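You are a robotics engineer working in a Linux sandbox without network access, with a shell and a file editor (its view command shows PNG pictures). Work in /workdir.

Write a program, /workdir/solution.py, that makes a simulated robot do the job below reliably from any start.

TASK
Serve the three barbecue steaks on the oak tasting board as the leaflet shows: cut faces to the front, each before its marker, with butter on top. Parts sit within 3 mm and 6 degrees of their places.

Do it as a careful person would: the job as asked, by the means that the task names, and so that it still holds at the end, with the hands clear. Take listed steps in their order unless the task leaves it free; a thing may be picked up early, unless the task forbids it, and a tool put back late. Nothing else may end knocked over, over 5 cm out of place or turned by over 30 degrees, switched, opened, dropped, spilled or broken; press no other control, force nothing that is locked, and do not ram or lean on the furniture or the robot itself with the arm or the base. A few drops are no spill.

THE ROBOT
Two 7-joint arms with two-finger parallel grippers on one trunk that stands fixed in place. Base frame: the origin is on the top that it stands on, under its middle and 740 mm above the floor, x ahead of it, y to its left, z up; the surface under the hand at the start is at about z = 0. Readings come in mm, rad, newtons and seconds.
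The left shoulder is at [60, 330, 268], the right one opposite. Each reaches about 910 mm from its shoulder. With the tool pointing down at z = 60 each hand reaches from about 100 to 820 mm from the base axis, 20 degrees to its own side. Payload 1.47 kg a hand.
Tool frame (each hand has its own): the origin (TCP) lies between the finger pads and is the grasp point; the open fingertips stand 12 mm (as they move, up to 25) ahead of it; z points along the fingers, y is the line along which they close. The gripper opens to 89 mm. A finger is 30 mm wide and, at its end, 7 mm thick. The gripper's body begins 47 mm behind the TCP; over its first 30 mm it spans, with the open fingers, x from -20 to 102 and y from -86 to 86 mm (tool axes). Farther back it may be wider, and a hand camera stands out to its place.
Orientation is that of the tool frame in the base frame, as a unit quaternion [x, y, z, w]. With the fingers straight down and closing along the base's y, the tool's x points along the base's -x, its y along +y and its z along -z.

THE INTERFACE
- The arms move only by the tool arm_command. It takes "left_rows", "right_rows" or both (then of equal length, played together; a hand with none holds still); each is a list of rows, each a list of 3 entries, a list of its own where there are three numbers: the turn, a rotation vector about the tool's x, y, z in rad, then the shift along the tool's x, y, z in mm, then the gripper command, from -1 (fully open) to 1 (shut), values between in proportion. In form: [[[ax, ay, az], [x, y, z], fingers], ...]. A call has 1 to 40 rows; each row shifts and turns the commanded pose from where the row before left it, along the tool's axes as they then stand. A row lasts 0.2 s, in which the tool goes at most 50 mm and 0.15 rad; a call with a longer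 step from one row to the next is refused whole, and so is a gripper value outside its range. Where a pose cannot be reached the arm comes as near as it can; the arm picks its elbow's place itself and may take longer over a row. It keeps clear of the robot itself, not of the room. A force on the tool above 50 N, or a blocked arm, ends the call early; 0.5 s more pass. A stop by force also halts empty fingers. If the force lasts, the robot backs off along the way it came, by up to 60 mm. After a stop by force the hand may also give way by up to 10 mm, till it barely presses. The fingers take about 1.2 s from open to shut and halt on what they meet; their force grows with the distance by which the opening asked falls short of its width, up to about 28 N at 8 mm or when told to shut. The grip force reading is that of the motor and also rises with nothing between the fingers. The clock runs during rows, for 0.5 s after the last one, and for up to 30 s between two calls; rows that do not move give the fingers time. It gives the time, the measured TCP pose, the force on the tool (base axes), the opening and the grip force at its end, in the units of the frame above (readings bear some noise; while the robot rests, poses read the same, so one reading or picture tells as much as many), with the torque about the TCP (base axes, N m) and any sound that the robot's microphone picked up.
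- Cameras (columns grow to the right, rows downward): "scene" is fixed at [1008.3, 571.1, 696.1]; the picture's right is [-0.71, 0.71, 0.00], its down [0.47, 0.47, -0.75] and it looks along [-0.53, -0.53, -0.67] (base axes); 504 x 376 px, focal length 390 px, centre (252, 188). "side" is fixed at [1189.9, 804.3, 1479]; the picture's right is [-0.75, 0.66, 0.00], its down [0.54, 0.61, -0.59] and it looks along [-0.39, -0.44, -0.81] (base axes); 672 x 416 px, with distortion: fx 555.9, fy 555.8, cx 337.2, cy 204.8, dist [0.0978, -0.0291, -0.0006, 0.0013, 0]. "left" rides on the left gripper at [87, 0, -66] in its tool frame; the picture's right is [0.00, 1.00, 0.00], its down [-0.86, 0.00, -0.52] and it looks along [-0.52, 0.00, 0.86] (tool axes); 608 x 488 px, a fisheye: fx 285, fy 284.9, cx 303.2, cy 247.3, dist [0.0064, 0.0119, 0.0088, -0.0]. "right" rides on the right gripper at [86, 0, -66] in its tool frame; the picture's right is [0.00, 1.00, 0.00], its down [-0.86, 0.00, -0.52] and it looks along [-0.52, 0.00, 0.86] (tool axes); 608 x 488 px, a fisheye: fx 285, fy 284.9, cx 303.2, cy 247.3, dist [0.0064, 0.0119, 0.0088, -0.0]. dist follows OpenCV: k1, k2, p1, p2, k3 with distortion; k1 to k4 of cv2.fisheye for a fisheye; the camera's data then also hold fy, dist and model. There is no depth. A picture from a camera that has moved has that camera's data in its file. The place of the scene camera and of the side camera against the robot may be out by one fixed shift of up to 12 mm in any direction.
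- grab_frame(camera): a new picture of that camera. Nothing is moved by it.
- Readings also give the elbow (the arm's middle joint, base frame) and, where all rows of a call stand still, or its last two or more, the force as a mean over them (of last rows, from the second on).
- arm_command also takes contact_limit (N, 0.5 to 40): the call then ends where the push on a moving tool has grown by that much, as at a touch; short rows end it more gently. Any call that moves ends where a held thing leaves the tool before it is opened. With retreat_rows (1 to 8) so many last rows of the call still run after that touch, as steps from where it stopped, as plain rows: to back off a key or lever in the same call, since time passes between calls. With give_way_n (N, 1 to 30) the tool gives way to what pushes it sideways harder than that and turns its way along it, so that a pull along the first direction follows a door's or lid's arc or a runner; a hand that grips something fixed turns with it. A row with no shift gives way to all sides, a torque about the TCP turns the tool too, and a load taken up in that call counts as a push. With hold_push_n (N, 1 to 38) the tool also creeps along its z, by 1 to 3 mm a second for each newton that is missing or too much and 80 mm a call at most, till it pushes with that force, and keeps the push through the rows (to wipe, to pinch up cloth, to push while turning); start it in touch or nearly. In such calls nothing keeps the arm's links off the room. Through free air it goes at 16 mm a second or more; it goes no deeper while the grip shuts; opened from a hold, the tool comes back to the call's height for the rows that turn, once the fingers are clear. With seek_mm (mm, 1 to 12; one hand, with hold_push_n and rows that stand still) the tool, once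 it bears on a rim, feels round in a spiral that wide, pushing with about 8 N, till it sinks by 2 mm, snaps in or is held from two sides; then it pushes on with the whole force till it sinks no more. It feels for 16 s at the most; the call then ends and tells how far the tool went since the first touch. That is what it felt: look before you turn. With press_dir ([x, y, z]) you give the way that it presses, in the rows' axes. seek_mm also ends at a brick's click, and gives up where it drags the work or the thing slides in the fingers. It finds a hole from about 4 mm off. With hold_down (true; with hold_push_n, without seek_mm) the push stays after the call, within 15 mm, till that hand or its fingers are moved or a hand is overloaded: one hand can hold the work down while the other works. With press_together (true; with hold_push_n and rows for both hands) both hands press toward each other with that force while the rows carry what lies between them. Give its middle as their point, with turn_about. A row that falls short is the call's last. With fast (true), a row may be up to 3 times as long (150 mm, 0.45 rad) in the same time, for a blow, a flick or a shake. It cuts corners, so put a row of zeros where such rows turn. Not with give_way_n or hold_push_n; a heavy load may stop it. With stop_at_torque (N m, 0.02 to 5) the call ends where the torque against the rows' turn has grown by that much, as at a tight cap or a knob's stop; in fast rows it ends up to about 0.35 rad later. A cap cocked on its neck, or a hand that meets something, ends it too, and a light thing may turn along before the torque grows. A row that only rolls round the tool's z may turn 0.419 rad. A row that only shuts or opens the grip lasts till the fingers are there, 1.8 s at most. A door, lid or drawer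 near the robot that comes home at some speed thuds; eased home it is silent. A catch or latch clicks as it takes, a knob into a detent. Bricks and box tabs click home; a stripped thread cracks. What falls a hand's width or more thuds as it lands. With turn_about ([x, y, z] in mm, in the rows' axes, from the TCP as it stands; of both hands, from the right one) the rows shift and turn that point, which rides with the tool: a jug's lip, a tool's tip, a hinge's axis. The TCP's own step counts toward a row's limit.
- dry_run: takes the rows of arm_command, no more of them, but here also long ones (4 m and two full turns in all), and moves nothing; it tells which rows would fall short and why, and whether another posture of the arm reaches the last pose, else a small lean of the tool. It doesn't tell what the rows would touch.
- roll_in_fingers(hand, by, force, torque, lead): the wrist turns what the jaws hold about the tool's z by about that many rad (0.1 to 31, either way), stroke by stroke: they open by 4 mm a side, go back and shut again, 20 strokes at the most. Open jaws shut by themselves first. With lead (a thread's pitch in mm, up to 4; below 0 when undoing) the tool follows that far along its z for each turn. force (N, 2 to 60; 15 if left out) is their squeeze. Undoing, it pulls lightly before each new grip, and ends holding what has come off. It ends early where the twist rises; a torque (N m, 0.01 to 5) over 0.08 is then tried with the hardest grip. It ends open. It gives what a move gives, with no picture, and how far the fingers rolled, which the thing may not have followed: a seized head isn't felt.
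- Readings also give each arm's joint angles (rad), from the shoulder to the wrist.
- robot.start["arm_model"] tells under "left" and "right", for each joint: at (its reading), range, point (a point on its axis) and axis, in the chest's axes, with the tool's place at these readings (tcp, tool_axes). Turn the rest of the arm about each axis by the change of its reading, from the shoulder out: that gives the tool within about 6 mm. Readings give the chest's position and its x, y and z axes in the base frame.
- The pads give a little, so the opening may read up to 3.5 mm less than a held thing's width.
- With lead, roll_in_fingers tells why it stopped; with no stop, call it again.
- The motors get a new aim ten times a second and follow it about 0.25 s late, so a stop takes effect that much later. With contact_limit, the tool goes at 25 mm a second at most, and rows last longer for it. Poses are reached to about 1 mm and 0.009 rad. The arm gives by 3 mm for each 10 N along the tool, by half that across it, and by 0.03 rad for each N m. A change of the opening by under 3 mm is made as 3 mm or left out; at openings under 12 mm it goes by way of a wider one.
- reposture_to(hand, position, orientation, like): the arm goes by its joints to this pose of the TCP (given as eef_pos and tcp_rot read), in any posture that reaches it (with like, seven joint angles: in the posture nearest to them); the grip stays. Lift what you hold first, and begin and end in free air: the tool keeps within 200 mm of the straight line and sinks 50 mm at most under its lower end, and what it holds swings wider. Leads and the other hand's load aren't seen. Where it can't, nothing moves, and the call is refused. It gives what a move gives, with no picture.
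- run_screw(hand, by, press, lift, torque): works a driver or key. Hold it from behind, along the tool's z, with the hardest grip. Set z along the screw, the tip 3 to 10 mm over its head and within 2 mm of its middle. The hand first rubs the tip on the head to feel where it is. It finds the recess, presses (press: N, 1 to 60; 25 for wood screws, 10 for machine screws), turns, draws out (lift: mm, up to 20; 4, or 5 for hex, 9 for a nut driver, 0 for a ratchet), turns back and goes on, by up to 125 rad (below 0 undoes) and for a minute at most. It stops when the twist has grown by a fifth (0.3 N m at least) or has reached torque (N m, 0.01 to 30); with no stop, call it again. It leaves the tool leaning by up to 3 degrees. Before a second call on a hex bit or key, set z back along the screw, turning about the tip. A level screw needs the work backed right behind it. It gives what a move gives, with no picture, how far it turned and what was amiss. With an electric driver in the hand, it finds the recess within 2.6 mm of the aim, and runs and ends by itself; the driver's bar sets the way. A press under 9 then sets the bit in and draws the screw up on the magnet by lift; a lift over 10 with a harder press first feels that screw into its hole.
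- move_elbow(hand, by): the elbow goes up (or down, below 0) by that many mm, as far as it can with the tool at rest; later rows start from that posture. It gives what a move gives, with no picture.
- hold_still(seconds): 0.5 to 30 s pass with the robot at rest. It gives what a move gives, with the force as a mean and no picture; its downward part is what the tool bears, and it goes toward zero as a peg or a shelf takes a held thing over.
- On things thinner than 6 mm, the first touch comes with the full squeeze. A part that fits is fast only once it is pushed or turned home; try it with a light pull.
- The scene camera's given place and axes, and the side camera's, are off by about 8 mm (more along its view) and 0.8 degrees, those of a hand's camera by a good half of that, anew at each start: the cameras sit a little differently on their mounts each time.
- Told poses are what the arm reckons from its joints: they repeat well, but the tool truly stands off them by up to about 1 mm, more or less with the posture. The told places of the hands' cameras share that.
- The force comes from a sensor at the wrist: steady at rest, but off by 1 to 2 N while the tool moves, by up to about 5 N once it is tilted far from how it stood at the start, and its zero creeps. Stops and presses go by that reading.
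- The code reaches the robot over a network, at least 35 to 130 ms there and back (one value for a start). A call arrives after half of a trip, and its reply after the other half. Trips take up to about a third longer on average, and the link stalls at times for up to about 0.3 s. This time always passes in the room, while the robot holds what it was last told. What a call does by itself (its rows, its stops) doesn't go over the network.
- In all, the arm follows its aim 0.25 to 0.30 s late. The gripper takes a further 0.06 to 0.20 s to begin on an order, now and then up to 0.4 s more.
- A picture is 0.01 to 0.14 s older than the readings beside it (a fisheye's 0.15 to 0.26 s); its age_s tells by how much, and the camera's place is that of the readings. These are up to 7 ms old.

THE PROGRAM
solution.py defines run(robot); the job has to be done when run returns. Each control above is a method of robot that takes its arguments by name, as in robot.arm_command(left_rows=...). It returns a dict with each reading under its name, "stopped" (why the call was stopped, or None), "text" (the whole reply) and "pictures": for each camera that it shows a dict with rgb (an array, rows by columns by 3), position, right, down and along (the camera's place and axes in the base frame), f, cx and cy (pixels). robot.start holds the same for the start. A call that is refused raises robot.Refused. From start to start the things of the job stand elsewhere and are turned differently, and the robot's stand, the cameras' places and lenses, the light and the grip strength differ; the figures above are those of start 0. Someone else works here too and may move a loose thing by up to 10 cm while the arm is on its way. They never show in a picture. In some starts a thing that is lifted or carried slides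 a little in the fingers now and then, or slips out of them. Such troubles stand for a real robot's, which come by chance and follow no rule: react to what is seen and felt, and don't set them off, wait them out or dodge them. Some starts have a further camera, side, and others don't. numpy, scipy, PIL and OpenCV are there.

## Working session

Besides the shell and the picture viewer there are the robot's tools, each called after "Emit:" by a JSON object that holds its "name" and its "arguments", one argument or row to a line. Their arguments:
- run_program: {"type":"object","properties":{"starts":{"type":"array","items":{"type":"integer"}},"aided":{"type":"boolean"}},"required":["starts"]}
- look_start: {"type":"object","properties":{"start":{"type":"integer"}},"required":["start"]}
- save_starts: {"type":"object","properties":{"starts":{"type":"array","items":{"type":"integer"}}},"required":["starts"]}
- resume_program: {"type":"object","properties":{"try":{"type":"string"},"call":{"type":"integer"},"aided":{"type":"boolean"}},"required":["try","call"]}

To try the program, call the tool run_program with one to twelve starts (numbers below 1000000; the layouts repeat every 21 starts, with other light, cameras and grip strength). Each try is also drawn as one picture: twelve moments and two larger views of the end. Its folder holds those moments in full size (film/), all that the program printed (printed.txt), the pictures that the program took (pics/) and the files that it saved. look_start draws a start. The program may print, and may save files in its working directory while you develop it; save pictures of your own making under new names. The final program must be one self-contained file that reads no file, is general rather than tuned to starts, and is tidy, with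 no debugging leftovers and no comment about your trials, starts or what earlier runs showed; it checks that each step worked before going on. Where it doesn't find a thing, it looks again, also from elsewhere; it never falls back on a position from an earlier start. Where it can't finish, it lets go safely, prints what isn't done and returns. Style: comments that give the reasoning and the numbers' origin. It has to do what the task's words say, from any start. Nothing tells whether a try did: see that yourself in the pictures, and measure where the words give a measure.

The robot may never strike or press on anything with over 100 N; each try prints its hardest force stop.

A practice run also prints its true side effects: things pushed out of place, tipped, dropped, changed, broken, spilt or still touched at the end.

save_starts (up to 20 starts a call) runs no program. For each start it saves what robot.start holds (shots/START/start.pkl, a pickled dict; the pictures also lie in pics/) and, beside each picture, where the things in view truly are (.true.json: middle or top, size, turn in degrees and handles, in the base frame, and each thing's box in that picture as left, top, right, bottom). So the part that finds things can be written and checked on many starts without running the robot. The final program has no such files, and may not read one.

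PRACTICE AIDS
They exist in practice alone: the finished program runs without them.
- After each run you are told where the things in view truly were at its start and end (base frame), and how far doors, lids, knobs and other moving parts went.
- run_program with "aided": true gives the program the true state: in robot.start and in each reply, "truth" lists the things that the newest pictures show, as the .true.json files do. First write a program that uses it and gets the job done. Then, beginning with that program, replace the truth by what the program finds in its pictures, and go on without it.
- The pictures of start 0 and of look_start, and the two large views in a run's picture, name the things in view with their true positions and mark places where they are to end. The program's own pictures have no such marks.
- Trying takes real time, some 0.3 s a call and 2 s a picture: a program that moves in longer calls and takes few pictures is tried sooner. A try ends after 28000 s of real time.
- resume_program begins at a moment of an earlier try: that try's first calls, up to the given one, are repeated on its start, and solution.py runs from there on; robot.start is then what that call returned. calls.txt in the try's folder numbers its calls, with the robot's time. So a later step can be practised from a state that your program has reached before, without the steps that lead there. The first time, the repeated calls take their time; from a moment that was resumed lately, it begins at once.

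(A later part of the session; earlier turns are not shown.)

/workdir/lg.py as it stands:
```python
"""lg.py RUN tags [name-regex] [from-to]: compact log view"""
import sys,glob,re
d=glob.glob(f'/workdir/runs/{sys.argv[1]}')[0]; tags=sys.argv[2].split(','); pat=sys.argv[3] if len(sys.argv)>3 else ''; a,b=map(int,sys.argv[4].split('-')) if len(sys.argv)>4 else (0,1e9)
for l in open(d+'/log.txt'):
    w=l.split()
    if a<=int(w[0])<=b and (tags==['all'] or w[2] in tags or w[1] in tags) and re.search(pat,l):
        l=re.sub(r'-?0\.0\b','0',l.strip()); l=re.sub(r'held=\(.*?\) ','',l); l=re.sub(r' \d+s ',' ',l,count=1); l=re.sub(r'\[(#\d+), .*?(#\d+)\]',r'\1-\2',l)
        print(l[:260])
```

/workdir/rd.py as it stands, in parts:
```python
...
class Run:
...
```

Emit:
{"name": "run_program", "arguments": {
  "starts": [29,33,36,59,35,25],
  "aided": true
}}

```text
start 29: the program ran to its end; ended at 1195 s after 751 calls; force stops 0; side effects: none; picture: runs/027_start29/film.png
truly, at the start (base frame, mm): oak tasting board middle [488.0, 0.0, 11.0], turned 92.0 degrees; cast iron dish middle [500.0, -454.0, 16.0], turned -5.0 degrees; rare steak middle [550.0, 320.0, 24.0], turned 90.0 degrees; herb butter round middle [649.0, 192.0, 11.0], turned 7.0 degrees; rare marker middle [415.0, -240.0, 43.0], turned 90.0 degrees; barbecue sauce dip middle [625.0, -320.0, 25.0], turned 90.0 degrees; cast iron dish middle [512.0, -320.0, 18.0], turned 90.0 degrees; medium steak middle [550.0, 400.0, 24.0], turned 90.0 degrees; herb butter round middle [688.0, 332.0, 12.0], turned -49.0 degrees; medium marker middle [415.0, -400.0, 43.0], turned 90.0 degrees; chili flakes dip middle [625.0, -240.0, 25.0], turned 90.0 degrees; cast iron dish middle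 [512.0, -240.0, 18.0], turned 90.0 degrees; well done steak middle [550.0, 240.0, 24.0], turned 90.0 degrees; herb butter round middle [649.0, 384.0, 16.0], turned -41.0 degrees; well done marker middle [415.0, -320.0, 43.0], turned 90.0 degrees; horseradish dip middle [581.0, -399.0, 25.0], turned -26.0 degrees
truly, at the end (base frame, mm): oak tasting board middle [489.0, -3.0, 11.0], turned 92.0 degrees; cast iron dish middle [476.0, 34.0, 24.0], turned 92.0 degrees; rare steak middle [482.0, -126.0, 34.0], turned 92.0 degrees; herb butter round middle [473.0, -47.0, 55.0], turned 37.0 degrees; rare marker middle [408.0, -129.0, 38.0], turned 92.0 degrees; barbecue sauce dip middle [567.0, -122.0, 30.0], turned 115.0 degrees; cast iron dish middle [481.0, -126.0, 24.0], turned 92.0 degrees; medium steak middle [479.0, -46.0, 34.0], turned 92.0 degrees; herb butter round middle [471.0, 34.0, 55.0], turned -30.0 degrees; medium marker middle [405.0, -48.0, 38.0], turned -88.0 degrees; chili flakes dip middle [564.0, -43.0, 30.0], turned 113.0 degrees; cast iron dish middle [478.0, -46.0, 24.0], turned 92.0 degrees; well done steak middle [476.0, 33.0, 34.0], turned 92.0 degrees; herb butter round middle [477.0, -126.0, 55.0], turned -106.0 degrees; well done marker middle [402.0, 32.0, 38.0], turned 92.0 degrees; horseradish dip middle [562.0, 37.0, 30.0], turned 17.0 degrees
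All parts are in their places.
real 997s cpu 200s sim 1194s calls 751 pics 121

start 33: the program ran to its end; ended at 1447 s after 893 calls; force stops 0; side effects: none; picture: runs/027_start33/film.png
truly, at the start (base frame, mm): oak tasting board middle [540.0, -6.0, 11.0], turned 88.0 degrees; cast iron dish middle [492.0, -448.0, 17.0], turned -125.0 degrees; rare steak middle [550.0, 320.0, 24.0], turned 90.0 degrees; herb butter round middle [647.0, 439.0, 16.0], turned -78.0 degrees; rare marker middle [415.0, -240.0, 43.0], turned 90.0 degrees; barbecue sauce dip middle [625.0, -320.0, 25.0], turned 90.0 degrees; cast iron dish middle [512.0, -320.0, 18.0], turned 90.0 degrees; medium steak middle [550.0, 400.0, 24.0], turned 90.0 degrees; herb butter round middle [440.0, 323.0, 16.0], turned 116.0 degrees; medium marker middle [415.0, -400.0, 43.0], turned 90.0 degrees; chili flakes dip middle [597.0, -258.0, 25.0], turned -76.0 degrees; cast iron dish middle [512.0, -240.0, 18.0], turned 90.0 degrees; well done steak middle [550.0, 240.0, 24.0], turned 90.0 degrees; herb butter round middle [690.0, 297.0, 11.0], turned 80.0 degrees; well done marker middle [415.0, -320.0, 43.0], turned 90.0 degrees; horseradish dip middle [600.0, -475.0, 16.0], turned -115.0 degrees
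truly, at the end (base frame, mm): oak tasting board middle [540.0, -6.0, 11.0], turned 88.0 degrees; cast iron dish middle [530.0, 33.0, 24.0], turned -93.0 degrees; rare steak middle [524.0, -127.0, 34.0], turned 88.0 degrees; herb butter round middle [519.0, -127.0, 55.0], turned -131.0 degrees; rare marker middle [451.0, -125.0, 38.0], turned 88.0 degrees; barbecue sauce dip middle [609.0, -130.0, 30.0], turned 120.0 degrees; cast iron dish middle [524.0, -127.0, 24.0], turned 87.0 degrees; medium steak middle [527.0, -47.0, 34.0], turned 88.0 degrees; herb butter round middle [522.0, -48.0, 55.0], turned 20.0 degrees; medium marker middle [453.0, -44.0, 38.0], turned -92.0 degrees; chili flakes dip middle [612.0, -51.0, 30.0], turned -69.0 degrees; cast iron dish middle [527.0, -47.0, 24.0], turned 87.0 degrees; well done steak middle [530.0, 32.0, 34.0], turned 88.0 degrees; herb butter round middle [525.0, 32.0, 55.0], turned 74.0 degrees; well done marker middle [456.0, 36.0, 38.0], turned 87.0 degrees; horseradish dip middle [615.0, 30.0, 30.0], turned -31.0 degrees
the horseradish dip slipped out of the fingers
the mill slipped out of the fingers
All parts are in their places.
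real 1166s cpu 272s sim 1447s calls 893 pics 148

start 36: the program ran to its end; ended at 1321 s after 869 calls; force stops 0; side effects: none; picture: runs/027_start36/film.png
truly, at the start (base frame, mm): oak tasting board middle [536.0, -8.0, 11.0], turned 93.0 degrees; cast iron dish middle [512.0, -400.0, 18.0], turned 90.0 degrees; rare steak middle [537.0, 334.0, 24.0], turned 96.0 degrees; herb butter round middle [654.0, 209.0, 12.0], turned 9.0 degrees; rare marker middle [415.0, -240.0, 43.0], turned 90.0 degrees; barbecue sauce dip middle [639.0, -304.0, 25.0], turned 178.0 degrees; cast iron dish middle [512.0, -320.0, 18.0], turned 90.0 degrees; medium steak middle [529.0, 413.0, 24.0], turned 96.0 degrees; herb butter round middle [652.0, 368.0, 16.0], turned 116.0 degrees; medium marker middle [415.0, -400.0, 43.0], turned 90.0 degrees; chili flakes dip middle [598.0, -388.0, 25.0], turned -88.0 degrees; cast iron dish middle [512.0, -240.0, 18.0], turned 90.0 degrees; well done steak middle [532.0, 235.0, 24.0], turned 111.0 degrees; herb butter round middle [642.0, 277.0, 16.0], turned -128.0 degrees; well done marker middle [415.0, -320.0, 43.0], turned 90.0 degrees; horseradish dip middle [587.0, -472.0, 16.0], turned -90.0 degrees
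truly, at the end (base frame, mm): oak tasting board middle [536.0, -8.0, 11.0], turned 93.0 degrees; cast iron dish middle [526.0, -51.0, 24.0], turned 93.0 degrees; rare steak middle [530.0, -131.0, 34.0], turned 93.0 degrees; herb butter round middle [517.0, 29.0, 55.0], turned -166.0 degrees; rare marker middle [456.0, -134.0, 38.0], turned 93.0 degrees; barbecue sauce dip middle [616.0, -126.0, 30.0], turned -163.0 degrees; cast iron dish middle [530.0, -130.0, 24.0], turned 93.0 degrees; medium steak middle [526.0, -50.0, 34.0], turned 93.0 degrees; herb butter round middle [521.0, -51.0, 55.0], turned 79.0 degrees; medium marker middle [453.0, -55.0, 38.0], turned -87.0 degrees; chili flakes dip middle [612.0, -46.0, 30.0], turned -58.0 degrees; cast iron dish middle [522.0, 29.0, 24.0], turned 93.0 degrees; well done steak middle [522.0, 29.0, 34.0], turned 93.0 degrees; herb butter round middle [525.0, -132.0, 55.0], turned -164.0 degrees; well done marker middle [447.0, 25.0, 38.0], turned 92.0 degrees; horseradish dip middle [607.0, 33.0, 30.0], turned -49.0 degrees
All parts are in their places.
real 1007s cpu 175s sim 1321s calls 869 pics 137

start 59: the program ran to its end; ended at 1233 s after 769 calls; force stops 0; side effects: none; picture: runs/027_start59/film.png
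truly, at the start (base frame, mm): oak tasting board middle [531.0, -9.0, 11.0], turned 88.0 degrees; cast iron dish middle [512.0, -400.0, 18.0], turned 90.0 degrees; rare steak middle [550.0, 320.0, 24.0], turned 90.0 degrees; herb butter round middle [692.0, 195.0, 7.0], turned -87.0 degrees; rare marker middle [415.0, -240.0, 43.0], turned 90.0 degrees; barbecue sauce dip middle [625.0, -320.0, 25.0], turned 90.0 degrees; cast iron dish middle [512.0, -320.0, 18.0], turned 90.0 degrees; medium steak middle [524.0, 408.0, 24.0], turned 99.0 degrees; herb butter round middle [590.0, 383.0, 16.0], turned 96.0 degrees; medium marker middle [415.0, -400.0, 43.0], turned 90.0 degrees; chili flakes dip middle [616.0, -258.0, 25.0], turned 83.0 degrees; cast iron dish middle [485.0, -239.0, 18.0], turned 79.0 degrees; well done steak middle [550.0, 240.0, 24.0], turned 90.0 degrees; herb butter round middle [632.0, 313.0, 16.0], turned -116.0 degrees; well done marker middle [415.0, -320.0, 43.0], turned 90.0 degrees; horseradish dip middle [617.0, -469.0, 16.0], turned 50.0 degrees
truly, at the end (base frame, mm): oak tasting board middle [531.0, -9.0, 11.0], turned 88.0 degrees; cast iron dish middle [520.0, 29.0, 24.0], turned 88.0 degrees; rare steak middle [515.0, -130.0, 34.0], turned 88.0 degrees; herb butter round middle [514.0, 29.0, 55.0], turned -83.0 degrees; rare marker middle [442.0, -129.0, 38.0], turned 88.0 degrees; barbecue sauce dip middle [601.0, -133.0, 30.0], turned 145.0 degrees; cast iron dish middle [517.0, -50.0, 24.0], turned 88.0 degrees; medium steak middle [518.0, -51.0, 34.0], turned 88.0 degrees; herb butter round middle [511.0, -132.0, 55.0], turned 49.0 degrees; medium marker middle [444.0, -49.0, 38.0], turned -92.0 degrees; chili flakes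 dip middle [604.0, -53.0, 30.0], turned 97.0 degrees; cast iron dish middle [516.0, -130.0, 24.0], turned 88.0 degrees; well done steak middle [520.0, 29.0, 34.0], turned 88.0 degrees; herb butter round middle [513.0, -51.0, 55.0], turned -162.0 degrees; well done marker middle [446.0, 31.0, 38.0], turned 88.0 degrees; horseradish dip middle [606.0, 26.0, 30.0], turned 102.0 degrees
All parts are in their places.
real 1025s cpu 224s sim 1233s calls 769 pics 128

start 35: the program ran to its end; ended at 1347 s after 830 calls; force stops 0; side effects: none; picture: runs/027_start35/film.png
truly, at the start (base frame, mm): oak tasting board middle [513.0, 40.0, 11.0], turned 88.0 degrees; cast iron dish middle [462.0, -350.0, 18.0], turned 90.0 degrees; rare steak middle [486.0, 381.0, 24.0], turned 95.0 degrees; herb butter round middle [560.0, 254.0, 16.0], turned 99.0 degrees; rare marker middle [365.0, -190.0, 43.0], turned 90.0 degrees; barbecue sauce dip middle [575.0, -297.0, 25.0], turned 35.0 degrees; cast iron dish middle [462.0, -270.0, 18.0], turned 90.0 degrees; medium steak middle [500.0, 450.0, 24.0], turned 90.0 degrees; herb butter round middle [582.0, 352.0, 16.0], turned 36.0 degrees; medium marker middle [365.0, -350.0, 43.0], turned 90.0 degrees; chili flakes dip middle [575.0, -190.0, 25.0], turned 90.0 degrees; cast iron dish middle [462.0, -190.0, 18.0], turned 90.0 degrees; well done steak middle [496.0, 263.0, 24.0], turned -95.0 degrees; herb butter round middle [573.0, 423.0, 16.0], turned -123.0 degrees; well done marker middle [365.0, -270.0, 43.0], turned 90.0 degrees; horseradish dip middle [488.0, -429.0, 16.0], turned -173.0 degrees
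truly, at the end (base frame, mm): oak tasting board middle [513.0, 40.0, 11.0], turned 88.0 degrees; cast iron dish middle [497.0, -82.0, 24.0], turned 88.0 degrees; rare steak middle [498.0, -82.0, 34.0], turned 88.0 degrees; herb butter round middle [492.0, -82.0, 55.0], turned 60.0 degrees; rare marker middle [424.0, -79.0, 38.0], turned 88.0 degrees; barbecue sauce dip middle [583.0, -84.0, 30.0], turned 53.0 degrees; cast iron dish middle [500.0, -2.0, 24.0], turned 88.0 degrees; medium steak middle [499.0, -2.0, 34.0], turned 88.0 degrees; herb butter round middle [498.0, 78.0, 55.0], turned -9.0 degrees; medium marker middle [427.0, 1.0, 38.0], turned -92.0 degrees; chili flakes dip middle [585.0, -4.0, 30.0], turned 106.0 degrees; cast iron dish middle [501.0, 78.0, 24.0], turned 88.0 degrees; well done steak middle [501.0, 79.0, 34.0], turned 88.0 degrees; herb butter round middle [495.0, -2.0, 55.0], turned -175.0 degrees; well done marker middle [428.0, 81.0, 38.0], turned 88.0 degrees; horseradish dip middle [588.0, 76.0, 30.0], turned -125.0 degrees
the dish slipped out of the fingers
there is no way to move the dish
the mill slipped out of the fingers
All parts are in their places.
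real 1024s cpu 185s sim 1347s calls 830 pics 145

start 25: the program ran to its end; ended at 1134 s after 749 calls; force stops 0; side effects: none; picture: runs/027_start25/film.png
truly, at the start (base frame, mm): oak tasting board middle [476.0, -13.0, 11.0], turned 94.0 degrees; cast iron dish middle [508.0, -420.0, 18.0], turned 171.0 degrees; rare steak middle [550.0, 320.0, 24.0], turned 90.0 degrees; herb butter round middle [671.0, 232.0, 16.0], turned -19.0 degrees; rare marker middle [415.0, -240.0, 43.0], turned 90.0 degrees; barbecue sauce dip middle [625.0, -320.0, 25.0], turned 90.0 degrees; cast iron dish middle [512.0, -320.0, 18.0], turned 90.0 degrees; medium steak middle [550.0, 400.0, 24.0], turned 90.0 degrees; herb butter round middle [638.0, 356.0, 16.0], turned -14.0 degrees; medium marker middle [415.0, -400.0, 43.0], turned 90.0 degrees; chili flakes dip middle [625.0, -240.0, 25.0], turned 90.0 degrees; cast iron dish middle [512.0, -240.0, 18.0], turned 90.0 degrees; well done steak middle [550.0, 240.0, 24.0], turned 90.0 degrees; herb butter round middle [465.0, 393.0, 16.0], turned -82.0 degrees; well done marker middle [415.0, -320.0, 43.0], turned 90.0 degrees; horseradish dip middle [668.0, -477.0, 16.0], turned 126.0 degrees
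truly, at the end (base frame, mm): oak tasting board middle [476.0, -13.0, 11.0], turned 94.0 degrees; cast iron dish middle [462.0, 24.0, 24.0], turned -87.0 degrees; rare steak middle [472.0, -137.0, 34.0], turned 93.0 degrees; herb butter round middle [461.0, -58.0, 55.0], turned -63.0 degrees; rare marker middle [396.0, -141.0, 38.0], turned 94.0 degrees; barbecue sauce dip middle [557.0, -131.0, 30.0], turned 110.0 degrees; cast iron dish middle [471.0, -135.0, 24.0], turned 94.0 degrees; medium steak middle [466.0, -56.0, 34.0], turned 93.0 degrees; herb butter round middle [467.0, -138.0, 55.0], turned -68.0 degrees; medium marker middle [392.0, -60.0, 38.0], turned -87.0 degrees; chili flakes dip middle [552.0, -51.0, 30.0], turned 115.0 degrees; cast iron dish middle [467.0, -56.0, 24.0], turned 93.0 degrees; well done steak middle [461.0, 23.0, 34.0], turned 93.0 degrees; herb butter round middle [456.0, 23.0, 55.0], turned -105.0 degrees; well done marker middle [389.0, 19.0, 38.0], turned 93.0 degrees; horseradish dip middle [547.0, 29.0, 30.0], turned 179.0 degrees
All parts are in their places.
real 871s cpu 128s sim 1134s calls 749 pics 125
```

```bash
cd /workdir && export OMP_NUM_THREADS=1 OPENBLAS_NUM_THREADS=1; python ck.py 027; for s in 29 33 36 59 35 25; do echo == $s; python lg.py 027_start$s route,trouble,slid,sought,REPLY 'bottle|mill|trouble|REPLY|sought|slid' | cut -c1-200 | awk '!/route/ || /direct=False/ || /bottle/' ; done
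```

```text
027_start25 dish 0.8/1 steak 1.9/0 butter 2.5/0 marker 1.7/3 dip 0.8/0 board []
027_start29 dish 0.7/0 steak 1.6/0 butter 1.5/0 marker 1.8/0 dip 0.7/0 board ['162:sought:3']
027_start33 dish 1.4/0 steak 1.4/1 butter 1.4/0 marker 2.5/2 dip 1.4/0 board []
027_start35 dish 1.2/0 steak 1.4/0 butter 1.0/0 marker 1.3/2 dip 0.7/0 board []
027_start36 dish 0.5/0 steak 0.6/0 butter 1.3/0 marker 1.4/2 dip 1.2/0 board []
027_start59 dish 1.3/0 steak 0.6/0 butter 2.0/0 marker 1.5/0 dip 0.7/0 board []
== 29
162 sought left=-0.51 force=[2.4 6.6 1.5] off=[1.4 -3.3 -0.5]
563 route thing=bottle@([363.4 273.5 15.7][83.4 -40.1 -40.1]) cost=9.15 arm=left tool=([325.1 242.9 26.3][-169.9 -59.5 0]) to=([589.3 518.9 26.3][155.9 -90 0]) width=56 direct=False
573 route thing=bottle@([364.3 272.8 17.2][84.7 -38.1 -42.6]) cost=9.25 arm=left tool=([305.2 225.0 27.8][-167.2 -58.4 1.5]) to=([575.8 542.3 26.3][155.9 -90 0]) width=56 direct=False
579 route thing=bottle@([363.8 272.3 17.5][83.8 -40.3 -40.3]) cost=9.16 arm=left tool=([325.3 241.8 27.8][-169.7 -59.1 -0.5]) to=([589.3 518.9 26.3][155.9 -90 0]) width=56 direct=False
608 route thing=bottle@([614.5 476.3 17.1][32.3 -110.5 -112.0]) cost=6.31 arm=left tool=([572.7 547.6 26.9][117.3 -69.6 69.6]) to=([422.8 119.3 91.1][173.4 2.6 -46.5]) width=56 direct=True
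617 route thing=bottle@([614.3 476.6 15.7][29.4 -110.5 -110.5]) cost=5.30 arm=left tool=([584.8 527.9 27.3][116.9 -67.7 67.5]) to=([424.8 119.4 67.6][173.4 2.6 -46.5]) width=56 direct=True
629 route thing=bottle@([614.8 477.0 15.7][29.8 -110.3 -110.3]) cost=4.80 arm=left tool=([573.2 548.5 25.3][117.2 -67.4 67.6]) to=([422.8 119.3 91.1][173.4 2.6 -46.5]) width=56 direct=True
== 33
543 REPLY stopped in row 5 (right hand): the held thing left the tool; the commanded pose is now the measured one []
543 trouble text=the right arm stopped in row 5 (right hand): the held thing left the tool; the commanded pose is now the measured one opening=35.30 thing=horseradish dip@([601.2 -476.2 22.0][-0.2 -0.
546 trouble text=the horseradish dip slipped out of the fingers
620 route thing=mill@([358.3 408.7 0][0 0 118.5]) cost=10.91 arm=left tool=([358.3 408.7 86.1][165.4 -71.1 0]) to=([580 310 95.0][180 0 0]) width=38 direct=False
635 route thing=mill@([358.3 408.7 0][0 0 -135.4]) cost=10.84 arm=left tool=([358.3 408.7 86.1][-174.0 -46.0 0]) to=([580 310 95.0][180 0 0]) width=38 direct=False
644 route thing=mill@([359.5 409.1 -0.7][-0.8 -0.6 143.3]) cost=10.94 arm=left tool=([358.5 408.7 85.4][-161.5 78.2 -0.8]) to=([580 310 95.0][180 0 0]) width=38 direct=False
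654 REPLY stopped in row 6 (left hand): the held thing left the tool; the commanded pose is now the measured one []
654 trouble text=the left arm stopped in row 6 (left hand): the held thing left the tool; the commanded pose is now the measured one opening=30.00 thing=mill@([359.3 409.0 119.9][0.9 0.1 -141.7])
657 trouble text=the mill slipped out of the fingers
693 route thing=mill@([354.2 405.8 0][0 0 -175.8]) cost=10.85 arm=left tool=([354.2 405.8 86.1][-172.0 -52.9 0]) to=([580 535.0 86.1][173.9 46.6 0]) width=38 direct=False
706 route thing=mill@([354.5 405.9 0][0 0 147.1]) cost=10.91 arm=left tool=([354.5 405.9 86.1][164.5 -73.1 0]) to=([580 535.0 86.1][173.9 46.6 0]) width=38 direct=False
716 route thing=mill@([354.3 405.4 0][0 0 87.8]) cost=10.91 arm=left tool=([354.3 405.4 86.1][-165.0 72.0 0]) to=([580 535.0 86.1][173.9 46.6 0]) width=38 direct=False
737 route thing=bottle@([362.6 297.7 15.7][55.3 -87.6 -87.6]) cost=8.93 arm=left tool=([318.4 318.8 26.3][175.6 -39.8 0]) to=([580 328.6 35.2][127.3 127.3 0]) width=56 direct=False
743 route thing=bottle@([363.4 297.5 17.2][54.5 -87.9 -87.2]) cost=8.95 arm=left tool=([319.3 318.8 27.7][174.8 -39.8 -0.2]) to=([580 328.6 35.2][127.3 127.3 0]) width=56 direct=False
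776 route thing=bottle@([581.0 376.4 24.7][90 -0.1 -0.1]) cost=6.70 arm=left tool=([580.7 290.3 36.4][-90.9 -90.6 -52.5]) to=([485.6 121.3 93.7][-173.4 3.9 46.6]) width=56 direct=True
784 route thing=bottle@([580.6 376.4 24.7][90 0.1 0.1]) cost=5.20 arm=left tool=([580.7 290.3 36.3][-90.7 -90.8 -52.3]) to=([485.6 121.3 93.7][-173.4 3.9 46.6]) width=56 direct=True
== 36
701 route thing=bottle@([356.4 184.8 15.7][82.9 -41.4 -41.4]) cost=8.46 arm=left tool=([298.4 141.1 29.9][-156.8 -52.4 -42.0]) to=([443.1 112.0 80.6][-3.1 119.9 1.6]) width=56 direct=True
716 route thing=bottle@([356.9 183.5 15.7][82.9 -41.5 -41.5]) cost=6.96 arm=left tool=([298.8 140 29.9][-156.9 -52.3 -42.0]) to=([443.1 112.0 80.6][-3.1 119.9 1.6]) width=56 direct=True
733 REPLY stopped in row 3 (left hand): it sank and bears again, or is held from two sides; the commanded pose is now the measured one []
733 sought left=0.06 force=[-1.0 -1.3 -3.3] off=[-0.6 0.3 0.1]
== 59
579 route thing=mill@([412.9 342.7 9.1][0 0 157.1]) cost=13.48 arm=left tool=([412.9 342.7 95.2][-161.7 -79.1 0]) to=([580 535.0 86.1][173.9 46.6 0]) width=38 direct=False
586 route thing=bottle@([356.9 254.6 15.7][53.5 -89.5 -89.5]) cost=12.99 arm=left tool=([342.6 262.3 34.0][-169.6 42.7 22.3]) to=([555.0 361.3 42.9][119.3 119.3 -15.7]) width=56 direct=False
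592 route thing=mill@([413.5 343.2 9.1][0 0 119.8]) cost=13.47 arm=left tool=([413.5 343.2 95.2][166.4 68.7 0]) to=([580 535.0 86.1][173.9 46.6 0]) width=38 direct=False
598 route thing=mill@([413.3 343.1 9.1][0 0 147.6]) cost=13.46 arm=left tool=([413.3 343.1 95.2][-167.7 -65.3 0]) to=([580 535.0 86.1][173.9 46.6 0]) width=38 direct=False
620 route thing=bottle@([356.5 254.8 15.7][53.6 -89.4 -89.4]) cost=11.50 arm=left tool=([344.9 261.1 25.9][-169.7 42.5 22.3]) to=([580 364.3 34.8][119.3 119.3 -15.7]) width=56 direct=False
626 route thing=bottle@([356.5 254.5 15.7][53.4 -89.6 -89.6]) cost=11.50 arm=left tool=([344.8 260.8 25.9][-169.6 42.9 22.3]) to=([580 364.3 34.8][119.3 119.3 -15.7]) width=56 direct=False
652 route thing=bottle@([580.1 377.3 24.7][90 0 0]) cost=6.19 arm=left tool=([580.1 294.6 34.4][-90.7 -90.7 -52.4]) to=([472.8 118.0 90.6][-173.5 3.0 46.4]) width=56 direct=True
658 route thing=bottle@([580.7 377.2 24.7][90 -0.2 -0.2]) cost=4.69 arm=left tool=([580.3 294.5 34.4][-91.0 -90.6 -52.5]) to=([472.8 118.0 90.6][-173.5 3.0 46.4]) width=56 direct=True
== 35
91 REPLY stopped in row 3 (right hand): it sank and bears again, or is held from two sides; the commanded pose is now the measured one []
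91 sought left=0.62 force=[0.6 0 -1.4] off=[-0.7 0.6 0.6]
143 REPLY stopped in row 8 (right hand): the held thing left the tool; the commanded pose is now the measured one []
143 trouble text=the right arm stopped in row 8 (right hand): the held thing left the tool; the commanded pose is now the measured one opening=49.60 thing=dish@([477.5 -24.6 51.7][-0.2 -0.2 -91.1])
146 trouble text=the dish slipped out of the fingers
190 trouble text=there is no way to move the dish
192 slid thing=dish@([471.0 -123.3 23.6][37.3 35.7 -85.0]) tool=([470.8 -129.8 67.0][0 180 0]) step=[-90 0 0] now=([471.2 -130 51.0][0.2 179.9 -0.2]) force=[0.1 -0.3 0.5]
209 slid thing=dish@([471.2 -123.7 23.1][31.6 -33.3 85.3]) tool=([471.0 -129.7 66.0][0 180 0]) step=[-90 0 0] now=([470.8 -129.7 51.1][-0.4 -179.8 0]) force=[-0.3 0.1 1.0]
226 slid thing=dish@([381.2 -123.7 22.8][31.1 -32.7 85.5]) tool=([471.1 -129.6 65.7][127.3 -127.3 0]) step=[-90 0 0] now=([381.9 -129.1 45.6][127.4 -127.0 0.2]) force=[0.2 -0.1 1.1]
658 route thing=bottle@([411.1 303.4 7.9][0 0 60.8]) cost=0.61 arm=left tool=([411.1 303.4 100.5][155.2 91.1 0]) to=([444.2 166.0 100.6][125.3 -129.0 0.2]) width=32 direct=True
669 route thing=bottle@([411.0 302.6 7.9][0 0 -119.7]) cost=-0.89 arm=left tool=([411.0 302.6 100.5][155.7 90.4 0]) to=([444.2 166.0 100.6][125.3 -129.0 0.2]) width=32 direct=True
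699 route thing=mill@([297.0 412.1 21.2][67.3 -74.1 -72.8]) cost=9.15 arm=left tool=([251.2 416.4 32.1][-177.8 8.5 21.8]) to=([524.7 369.2 40.1][83.8 145.1 -10.3]) width=37 direct=False
705 route thing=mill@([296.6 411.7 21.2][67.4 -73.9 -72.6]) cost=9.15 arm=left tool=([250.8 415.9 32.1][-177.8 8.1 21.8]) to=([524.7 369.2 40.1][83.8 145.1 -10.3]) width=37 direct=False
711 REPLY stopped in row 25 (left hand): the held thing left the tool; the commanded pose is now the measured one []
711 trouble text=the left arm stopped in row 25 (left hand): the held thing left the tool; the commanded pose is now the measured one opening=28.80 thing=mill@([509.1 396.3 63.8][88.6 23.5 23.6])
714 trouble text=the mill slipped out of the fingers
== 25
600 route thing=bottle@([341.6 220.6 0][0 0 154.2]) cost=0.46 arm=left tool=([341.6 220.6 92.5][175.5 -40.2 0]) to=([396.8 106.9 100.6][130.8 -123.6 0.1]) width=32 direct=True
613 route thing=bottle@([341.5 220 0][0 0 155.6]) cost=-1.04 arm=left tool=([341.5 220 92.5][-175.9 38.0 0]) to=([396.8 106.9 100.6][130.8 -123.6 0.1]) width=32 direct=True
642 route thing=mill@([351.9 373.0 21.1][61.7 -73.2 -53.8]) cost=9.27 arm=left tool=([264.2 364.9 31.3][177.8 8.2 -21.8]) to=([580 278.6 39.8][119.8 119.8 -14.7]) width=38 direct=False
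648 route thing=mill@([350.9 372.1 21.1][61.5 -73.4 -54.0]) cost=9.27 arm=left tool=([263.2 364.4 31.3][177.9 7.8 -21.8]) to=([580 278.6 39.8][119.8 119.8 -14.7]) width=38 direct=False
```

View /workdir/runs/027_start59/film.png

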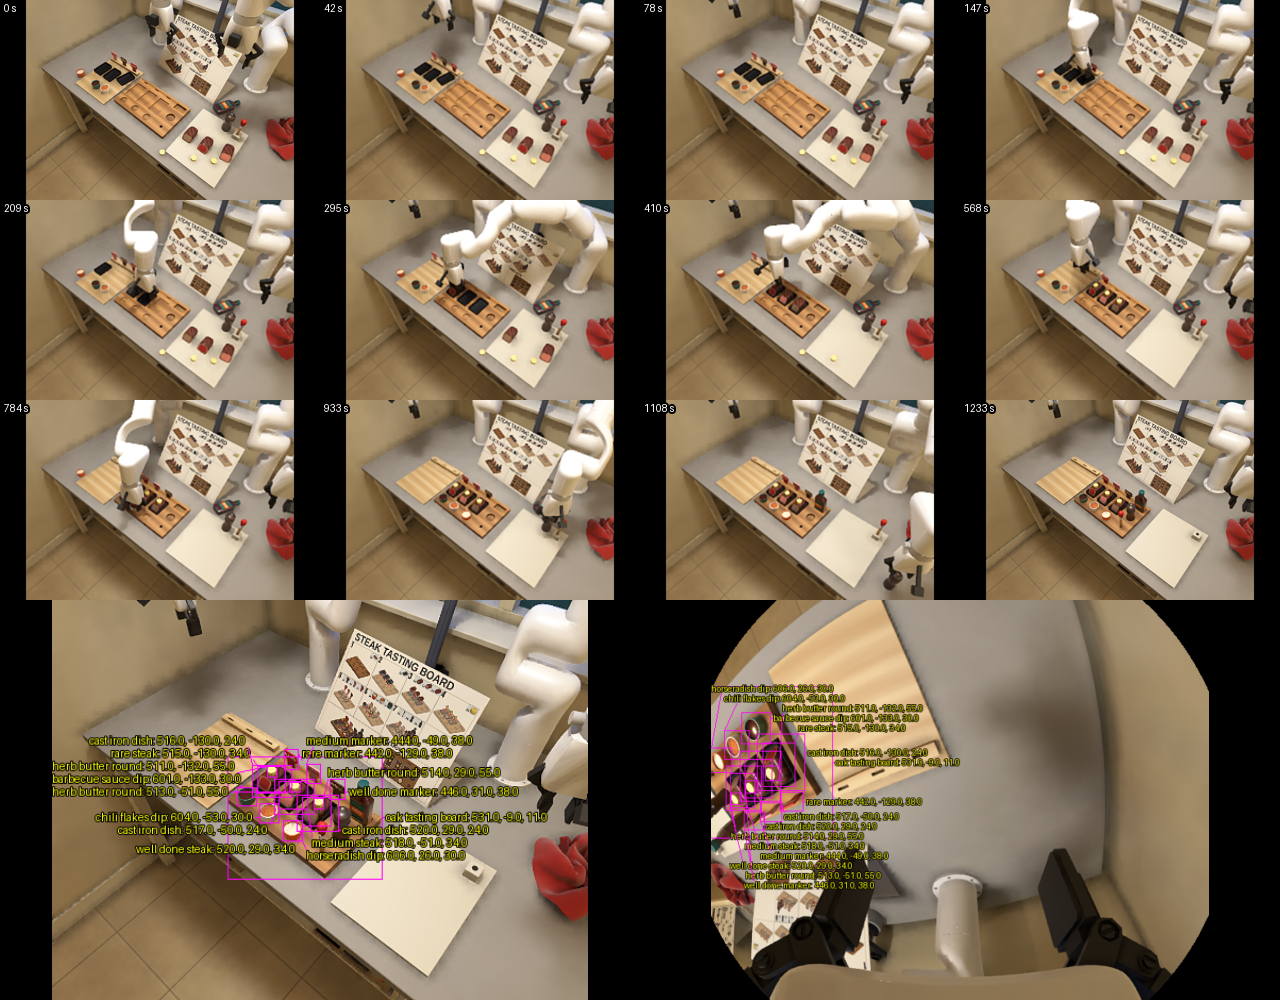

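```bash
cd /workdir && export OMP_NUM_THREADS=1 OPENBLAS_NUM_THREADS=1; python lg.py 027_start35 all '' 125-275 | grep -v "^[0-9]* review" | cut -c1-230; python - <<'EOF'
from rd import *
R=Run('027_start35')
last=None
for e in R.E:
    if 125<=e['call']<=275:
        d=[(x['centre'],x['yaw'],x['tilt']) for x in e['truth'] if 'dish' in x['name']]
        if d!=last: print(e['call'],d); last=d
EOF
```

```text
131 board share=0.84 moved=([0 -0.2 -0.1][-0.1 0 -0.1])
131 examine thing=dish@([499.6 -2.8 15.5][0.2 0.4 88.2]) marks=[0.97] odds=[0.38, 2.32] change=[0.45, 0.24] at=([-42.3 11.7 15.2][0.2 0.1 -0.1]) views=#24-#25 names=[1.16]
131 route thing=dish@([461.5 -190.2 8.8][0 0 -90]) cost=0.53 arm=right tool=([461.5 -190.2 39.1][-180 0 0]) to=([501.9 77.5 45.5][179.9 -2.8 -0.2]) width=58 direct=True
137 examine thing=dish@([461.6 -190.3 8.9][0 0 -90.1]) marks=[1.09, 1.09] odds=[2.58, 0.90] change=[0.13, 0.13] at=([-230.9 44.0 8.3][0.1 -0.2 -178.4]) views=#26-#27 names=[1.57]
137 route thing=dish@([461.6 -190.3 8.9][0 0 -90.1]) cost=-0.97 arm=right tool=([461.6 -190.3 39.1][-180 0.2 0]) to=([501.9 77.5 45.5][179.9 -2.8 -0.2]) width=58 direct=True
141 grip thing=dish@([461.6 -190.3 8.9][0 0 -90.1]) miss=[0.1 -0.6 0.1] opening=58.00 squeeze=16.70 force=[0 -0.1 0.4]
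143 REPLY stopped in row 8 (right hand): the held thing left the tool; the commanded pose is now the measured one []
143 trouble text=the right arm stopped in row 8 (right hand): the held thing left the tool; the commanded pose is now the measured one opening=49.60 thing=dish@([477.5 -24.6 51.7][-0.2 -0.2 -91.1])
146 trouble text=the dish slipped out of the fingers
162 find found=[dish@([471.3 -123.7 23.3][35.7 -37.2 84.0])] lost=[] views=#28-#31
180 board share=0.80 moved=([1.1 -0.2 -0.2][-0.3 0 0])
190 examine thing=dish@([471.0 -123.3 23.6][37.3 35.7 -85.0]) marks=[1.16, 1.16] odds=[2.27, 1.81, 2.19] change=[0.59, 0.08] at=([-164.7 36.7 23.4][70.9 -0.3 -164.2]) views=#36-#38 names=[2.12]
190 trouble text=there is no way to move the dish
192 slid thing=dish@([471.0 -123.3 23.6][37.3 35.7 -85.0]) tool=([470.8 -129.8 67.0][0 180 0]) step=[-90 0 0] now=([471.2 -130 51.0][0.2 179.9 -0.2]) force=[0.1 -0.3 0.5]
202 examine thing=dish@([471.2 -123.7 23.1][31.6 -33.3 85.3]) marks=[1.15, 1.16] odds=[2.13, 1.63, 2.11] change=[0.26, 5.12] at=([-165.1 36.5 23.0][-0.3 -41.6 1.3]) views=#39-#41 names=[1.99]
209 slid thing=dish@([471.2 -123.7 23.1][31.6 -33.3 85.3]) tool=([471.0 -129.7 66.0][0 180 0]) step=[-90 0 0] now=([470.8 -129.7 51.1][-0.4 -179.8 0]) force=[-0.3 0.1 1.0]
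223 examine thing=dish@([471.2 -123.7 22.8][31.1 -32.7 85.5]) marks=[1.14, 1.14] odds=[2.13, 1.79, 2.09] change=[0.25, 0.74] at=([-165.1 36.5 22.7][-0.3 -40.9 1.3]) views=#42-#44 names=[2.03]
226 slid thing=dish@([381.2 -123.7 22.8][31.1 -32.7 85.5]) tool=([471.1 -129.6 65.7][127.3 -127.3 0]) step=[-90 0 0] now=([381.9 -129.1 45.6][127.4 -127.0 0.2]) force=[0.2 -0.1 1.1]
236 examine thing=dish@([407.9 -129.5 20][15.7 -18.8 78.9]) marks=[0.56, 1.28] odds=[2.37, 2.52, 2.66] change=[26.48, 20.59] at=([-172.8 99.6 20][-1.5 -22.5 -8.1]) views=#45-#47 names=[2.55]
236 route thing=dish@([407.9 -129.5 20][15.7 -18.8 78.9]) cost=2.84 arm=left tool=([415.6 -143.4 49.8][-156.9 13.7 -2.8]) to=([511.9 78.3 47.2][179.9 -2.8 0.2]) width=58 direct=True
252 examine thing=dish@([408.3 -128.9 19.4][15.8 -17.7 79.0]) marks=[1.15, 1.15] odds=[2.59, 2.14] change=[1.00, 0.94] at=([-172.2 99.2 19.4][-0.8 -22.0 -8.1]) views=#48-#49 names=[2.33]
252 route thing=dish@([408.3 -128.9 19.4][15.8 -17.7 79.0]) cost=1.32 arm=left tool=([416.4 -142.5 49.2][-157.5 13.7 -1.7]) to=([511.9 78.3 47.2][179.9 -2.8 0.2]) width=58 direct=True
259 grip thing=dish@([408.3 -128.9 19.4][15.8 -17.7 79.0]) miss=[0.5 -0.4 0.5] opening=58.00 squeeze=16.70 force=[-0.7 -0.2 -0.1]
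263 sight thing=dish@([486.4 79.6 52.9][-0.1 -0.4 -91.8]) marks=[0.51, 0.51] slid=[0 0 -0.4] sideways=False views=[#50]
263 board share=0.79 moved=([-0.1 0.4 0.3][0.1 0 -0.1])
269 lower miss=[-0.3 0 12.3] depth=7.00
270 felt left=0.69 force=[-0.2 0.5 -2.2] stopped=True
131 [([497.0, -82.0, 24.0], 88.0, 0), ([500.0, -2.0, 24.0], 88.0, 0), ([462.0, -190.0, 18.0], 90.0, 0), ([488.0, -429.0, 16.0], -173.0, 0)]
143 [([497.0, -82.0, 24.0], 88.0, 0), ([500.0, -2.0, 24.0], 88.0, 0), ([471.0, -130.0, 29.0], 90.0, 47), ([488.0, -429.0, 16.0], -173.0, 0)]
192 [([497.0, -82.0, 24.0], 88.0, 0), ([500.0, -2.0, 24.0], 88.0, 0), ([471.0, -130.0, 29.0], 90.0, 43), ([488.0, -429.0, 16.0], -173.0, 0)]
202 [([497.0, -82.0, 24.0], 88.0, 0), ([500.0, -2.0, 24.0], 88.0, 0), ([471.0, -129.0, 29.0], 90.0, 41), ([488.0, -429.0, 16.0], -173.0, 0)]
226 [([497.0, -82.0, 24.0], 88.0, 0), ([500.0, -2.0, 24.0], 88.0, 0), ([406.0, -130.0, 32.0], 84.0, 17), ([488.0, -429.0, 16.0], -173.0, 0)]
236 [([497.0, -82.0, 24.0], 88.0, 0), ([500.0, -2.0, 24.0], 88.0, 0), ([408.0, -133.0, 28.0], 80.0, 22), ([488.0, -429.0, 16.0], -173.0, 0)]
259 [([497.0, -82.0, 24.0], 88.0, 0), ([500.0, -2.0, 24.0], 88.0, 0), ([408.0, -132.0, 28.0], 80.0, 22), ([488.0, -429.0, 16.0], -173.0, 0)]
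263 [([497.0, -81.0, 24.0], 88.0, 0), ([500.0, -2.0, 24.0], 88.0, 0), ([486.0, 80.0, 62.0], 88.0, 1), ([488.0, -429.0, 16.0], -173.0, 0)]
269 [([497.0, -81.0, 24.0], 88.0, 0), ([500.0, -2.0, 24.0], 88.0, 0), ([501.0, 78.0, 36.0], 88.0, 1), ([488.0, -429.0, 16.0], -173.0, 0)]
270 [([497.0, -81.0, 24.0], 88.0, 0), ([500.0, -2.0, 24.0], 88.0, 0), ([501.0, 78.0, 24.0], 88.0, 1), ([488.0, -429.0, 16.0], -173.0, 0)]
```

```bash
cd /workdir && python lg.py 027_start25 all '' 150-400 | grep -E "rare steak|butter|lower|felt|board" | grep -v route | cut -c1-250 | sed -E 's/odds=\[[^]]*\] //; s/names=.*//' | head -70
```

```text
153 board share=0.74 moved=([0.1 0.6 0.3][0 0 0])
159 lower miss=[-0.9 0.2 12.0] depth=7.00
160 felt left=0.61 force=[-0.1 -0.4 -2.1] stopped=True
168 board share=0.84 moved=([0 -0.3 0][-0.1 0 0])
181 examine thing=rare steak@([550.4 319.6 8.5][0 0 89.6]) marks=[1.05, 1.05] change=[0.40, 0.18] at=([328.6 -92.6 8.8][0 -0.1 -3.5]) views=#31-#32 
184 grip thing=rare steak@([550.4 319.6 8.5][0 0 89.6]) miss=[-0.3 0 -0.2] opening=43.10 squeeze=5.50 force=[-0.3 0.2 0.4]
188 sight thing=rare steak@([456.1 -136.9 49.0][0.1 0.1 93.2]) marks=[0.39, 0.39] slid=[0 0 -1.0] sideways=False views=[#33]
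188 board share=0.72 moved=([-0.4 -0.8 -0.3][0 0 0.2])
194 lower miss=[0.3 -0.3 17.9] depth=13.00
195 felt left=0.07 force=[-0.1 0.4 -0.7] stopped=False
206 board share=0.79 moved=([-0.1 0.1 0.2][0 0 0])
206 examine thing=rare steak@([471.9 -137.1 20.7][0 0 92.9]) marks=[0.69] change=[0.65, 0.44] at=([-122.6 12.0 20][0 -0.1 -0.4]) views=#34-#35 
225 board share=0.71 moved=([0.2 0.2 -0.2][-0.1 0 0])
227 lower miss=[0 -0.1 18.5] depth=13.00
228 felt left=0.02 force=[-0.1 0.6 -1.0] stopped=False
236 board share=0.78 moved=([-0.2 0 -0.1][-0.1 0 0])
247 board share=0.77 moved=([0.6 0.2 0.3][0.1 -0.1 -0.2])
258 board share=0.77 moved=([-0.1 0.2 -0.1][0.1 0.1 0])
264 lower miss=[-0.2 -0.2 18.3] depth=13.00
265 felt left=0.59 force=[-0.7 0 0.5] stopped=True
273 board share=0.79 moved=([0 -0.1 0][0 -0.1 0])
288 board share=0.74 moved=([-0.5 -0.2 0][-0.1 0.1 0.3])
290 lower miss=[0.1 -0.2 17.7] depth=13.00
291 felt left=0.17 force=[-0.2 0.3 -0.7] stopped=False
299 board share=0.82 moved=([0.1 -0.2 -0.1][0 0 0])
305 board share=0.82 moved=([-0.1 0.1 0][0 -0.1 0])
311 examine thing=butter@([637.9 355.4 8.5][0 0 86.9]) marks=[1.25, 1.23] change=[1.84, 0.00] at=([359.1 -183.0 8.7][0.2 -0.1 -6.5]) views=#53-#54 
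319 grip thing=butter@([637.9 355.4 8.5][0 0 86.9]) miss=[0.5 -0.6 0.3] opening=22.80 squeeze=3.60 force=[-0.1 0.1 0.3]
323 sight thing=butter@([455.0 -127.0 63.7][0 -0.1 -131.5]) marks=[0.29, 0.29] slid=[0 0 -0.6] sideways=False views=[#55]
323 board share=0.78 moved=([0 0.5 -0.3][0.1 -0.1 0.1])
329 lower miss=[0 -0.5 5.7] depth=0.00
330 felt left=-0.12 force=[0 0 -0.2] stopped=False
338 board share=0.79 moved=([0 -0.5 0][0 0 0])
338 examine thing=butter@([467.3 -137.8 48.7][0 0 -131.3]) marks=[1.12] change=[1.07, 0.10] at=([-123.0 16.7 48.5][0 -0.1 135.3]) views=#56-#57 
346 examine thing=butter@([670.8 231.6 8.7][0 0 -177.6]) marks=[1.22, 1.24] change=[1.45, 0.00] at=([233.5 -208.7 8.7][0 -0.1 89.0]) views=#58-#59 
350 grip thing=butter@([670.8 231.6 8.7][0 0 -177.6]) miss=[-0.4 0.1 0.5] opening=22.80 squeeze=4.50 force=[-0.2 0 -0.1]
354 sight thing=butter@([450.6 -46.8 62.9][-0.2 0 -131.6]) marks=[0.29, 0.29] slid=[0 0 -0.5] sideways=False views=[#60]
354 board share=0.71 moved=([0.1 0.6 0.3][0 0 0])
360 lower miss=[-0.6 -0.6 5.2] depth=0.00
361 felt left=0.28 force=[0.1 0 -0.1] stopped=False
369 board share=0.79 moved=([0.1 -0.5 0][0 0 0])
369 examine thing=butter@([461.4 -58.2 48.8][0 0 -131.1]) marks=[1.13] change=[1.50, 0.07] at=([-43.3 17.7 48.5][0 -0.1 135.4]) views=#61-#62 
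375 examine thing=butter@([465.2 392.4 10.1][-1.1 1.1 -64.2]) marks=[1.13, 1.14] change=[1.82, 1.47] at=([406.2 -13.3 10.1][0.2 2.1 -157.7]) views=#63-#64 
382 grip thing=butter@([465.2 392.4 10.1][-1.1 1.1 -64.2]) miss=[0.1 0.8 -0.6] opening=22.80 squeeze=3.10 force=[0 -0.2 0.3]
386 sight thing=butter@([443.1 30 62.7][0 0.1 -116.4]) marks=[0.35, 0.35] slid=[0 0 -0.4] sideways=False views=[#65]
386 board share=0.75 moved=([-0.3 0.4 0.1][0 0.2 0])
392 lower miss=[-0.1 -1.1 5.5] depth=0.00
393 felt left=0.56 force=[0.3 -0.5 1.7] stopped=False
```

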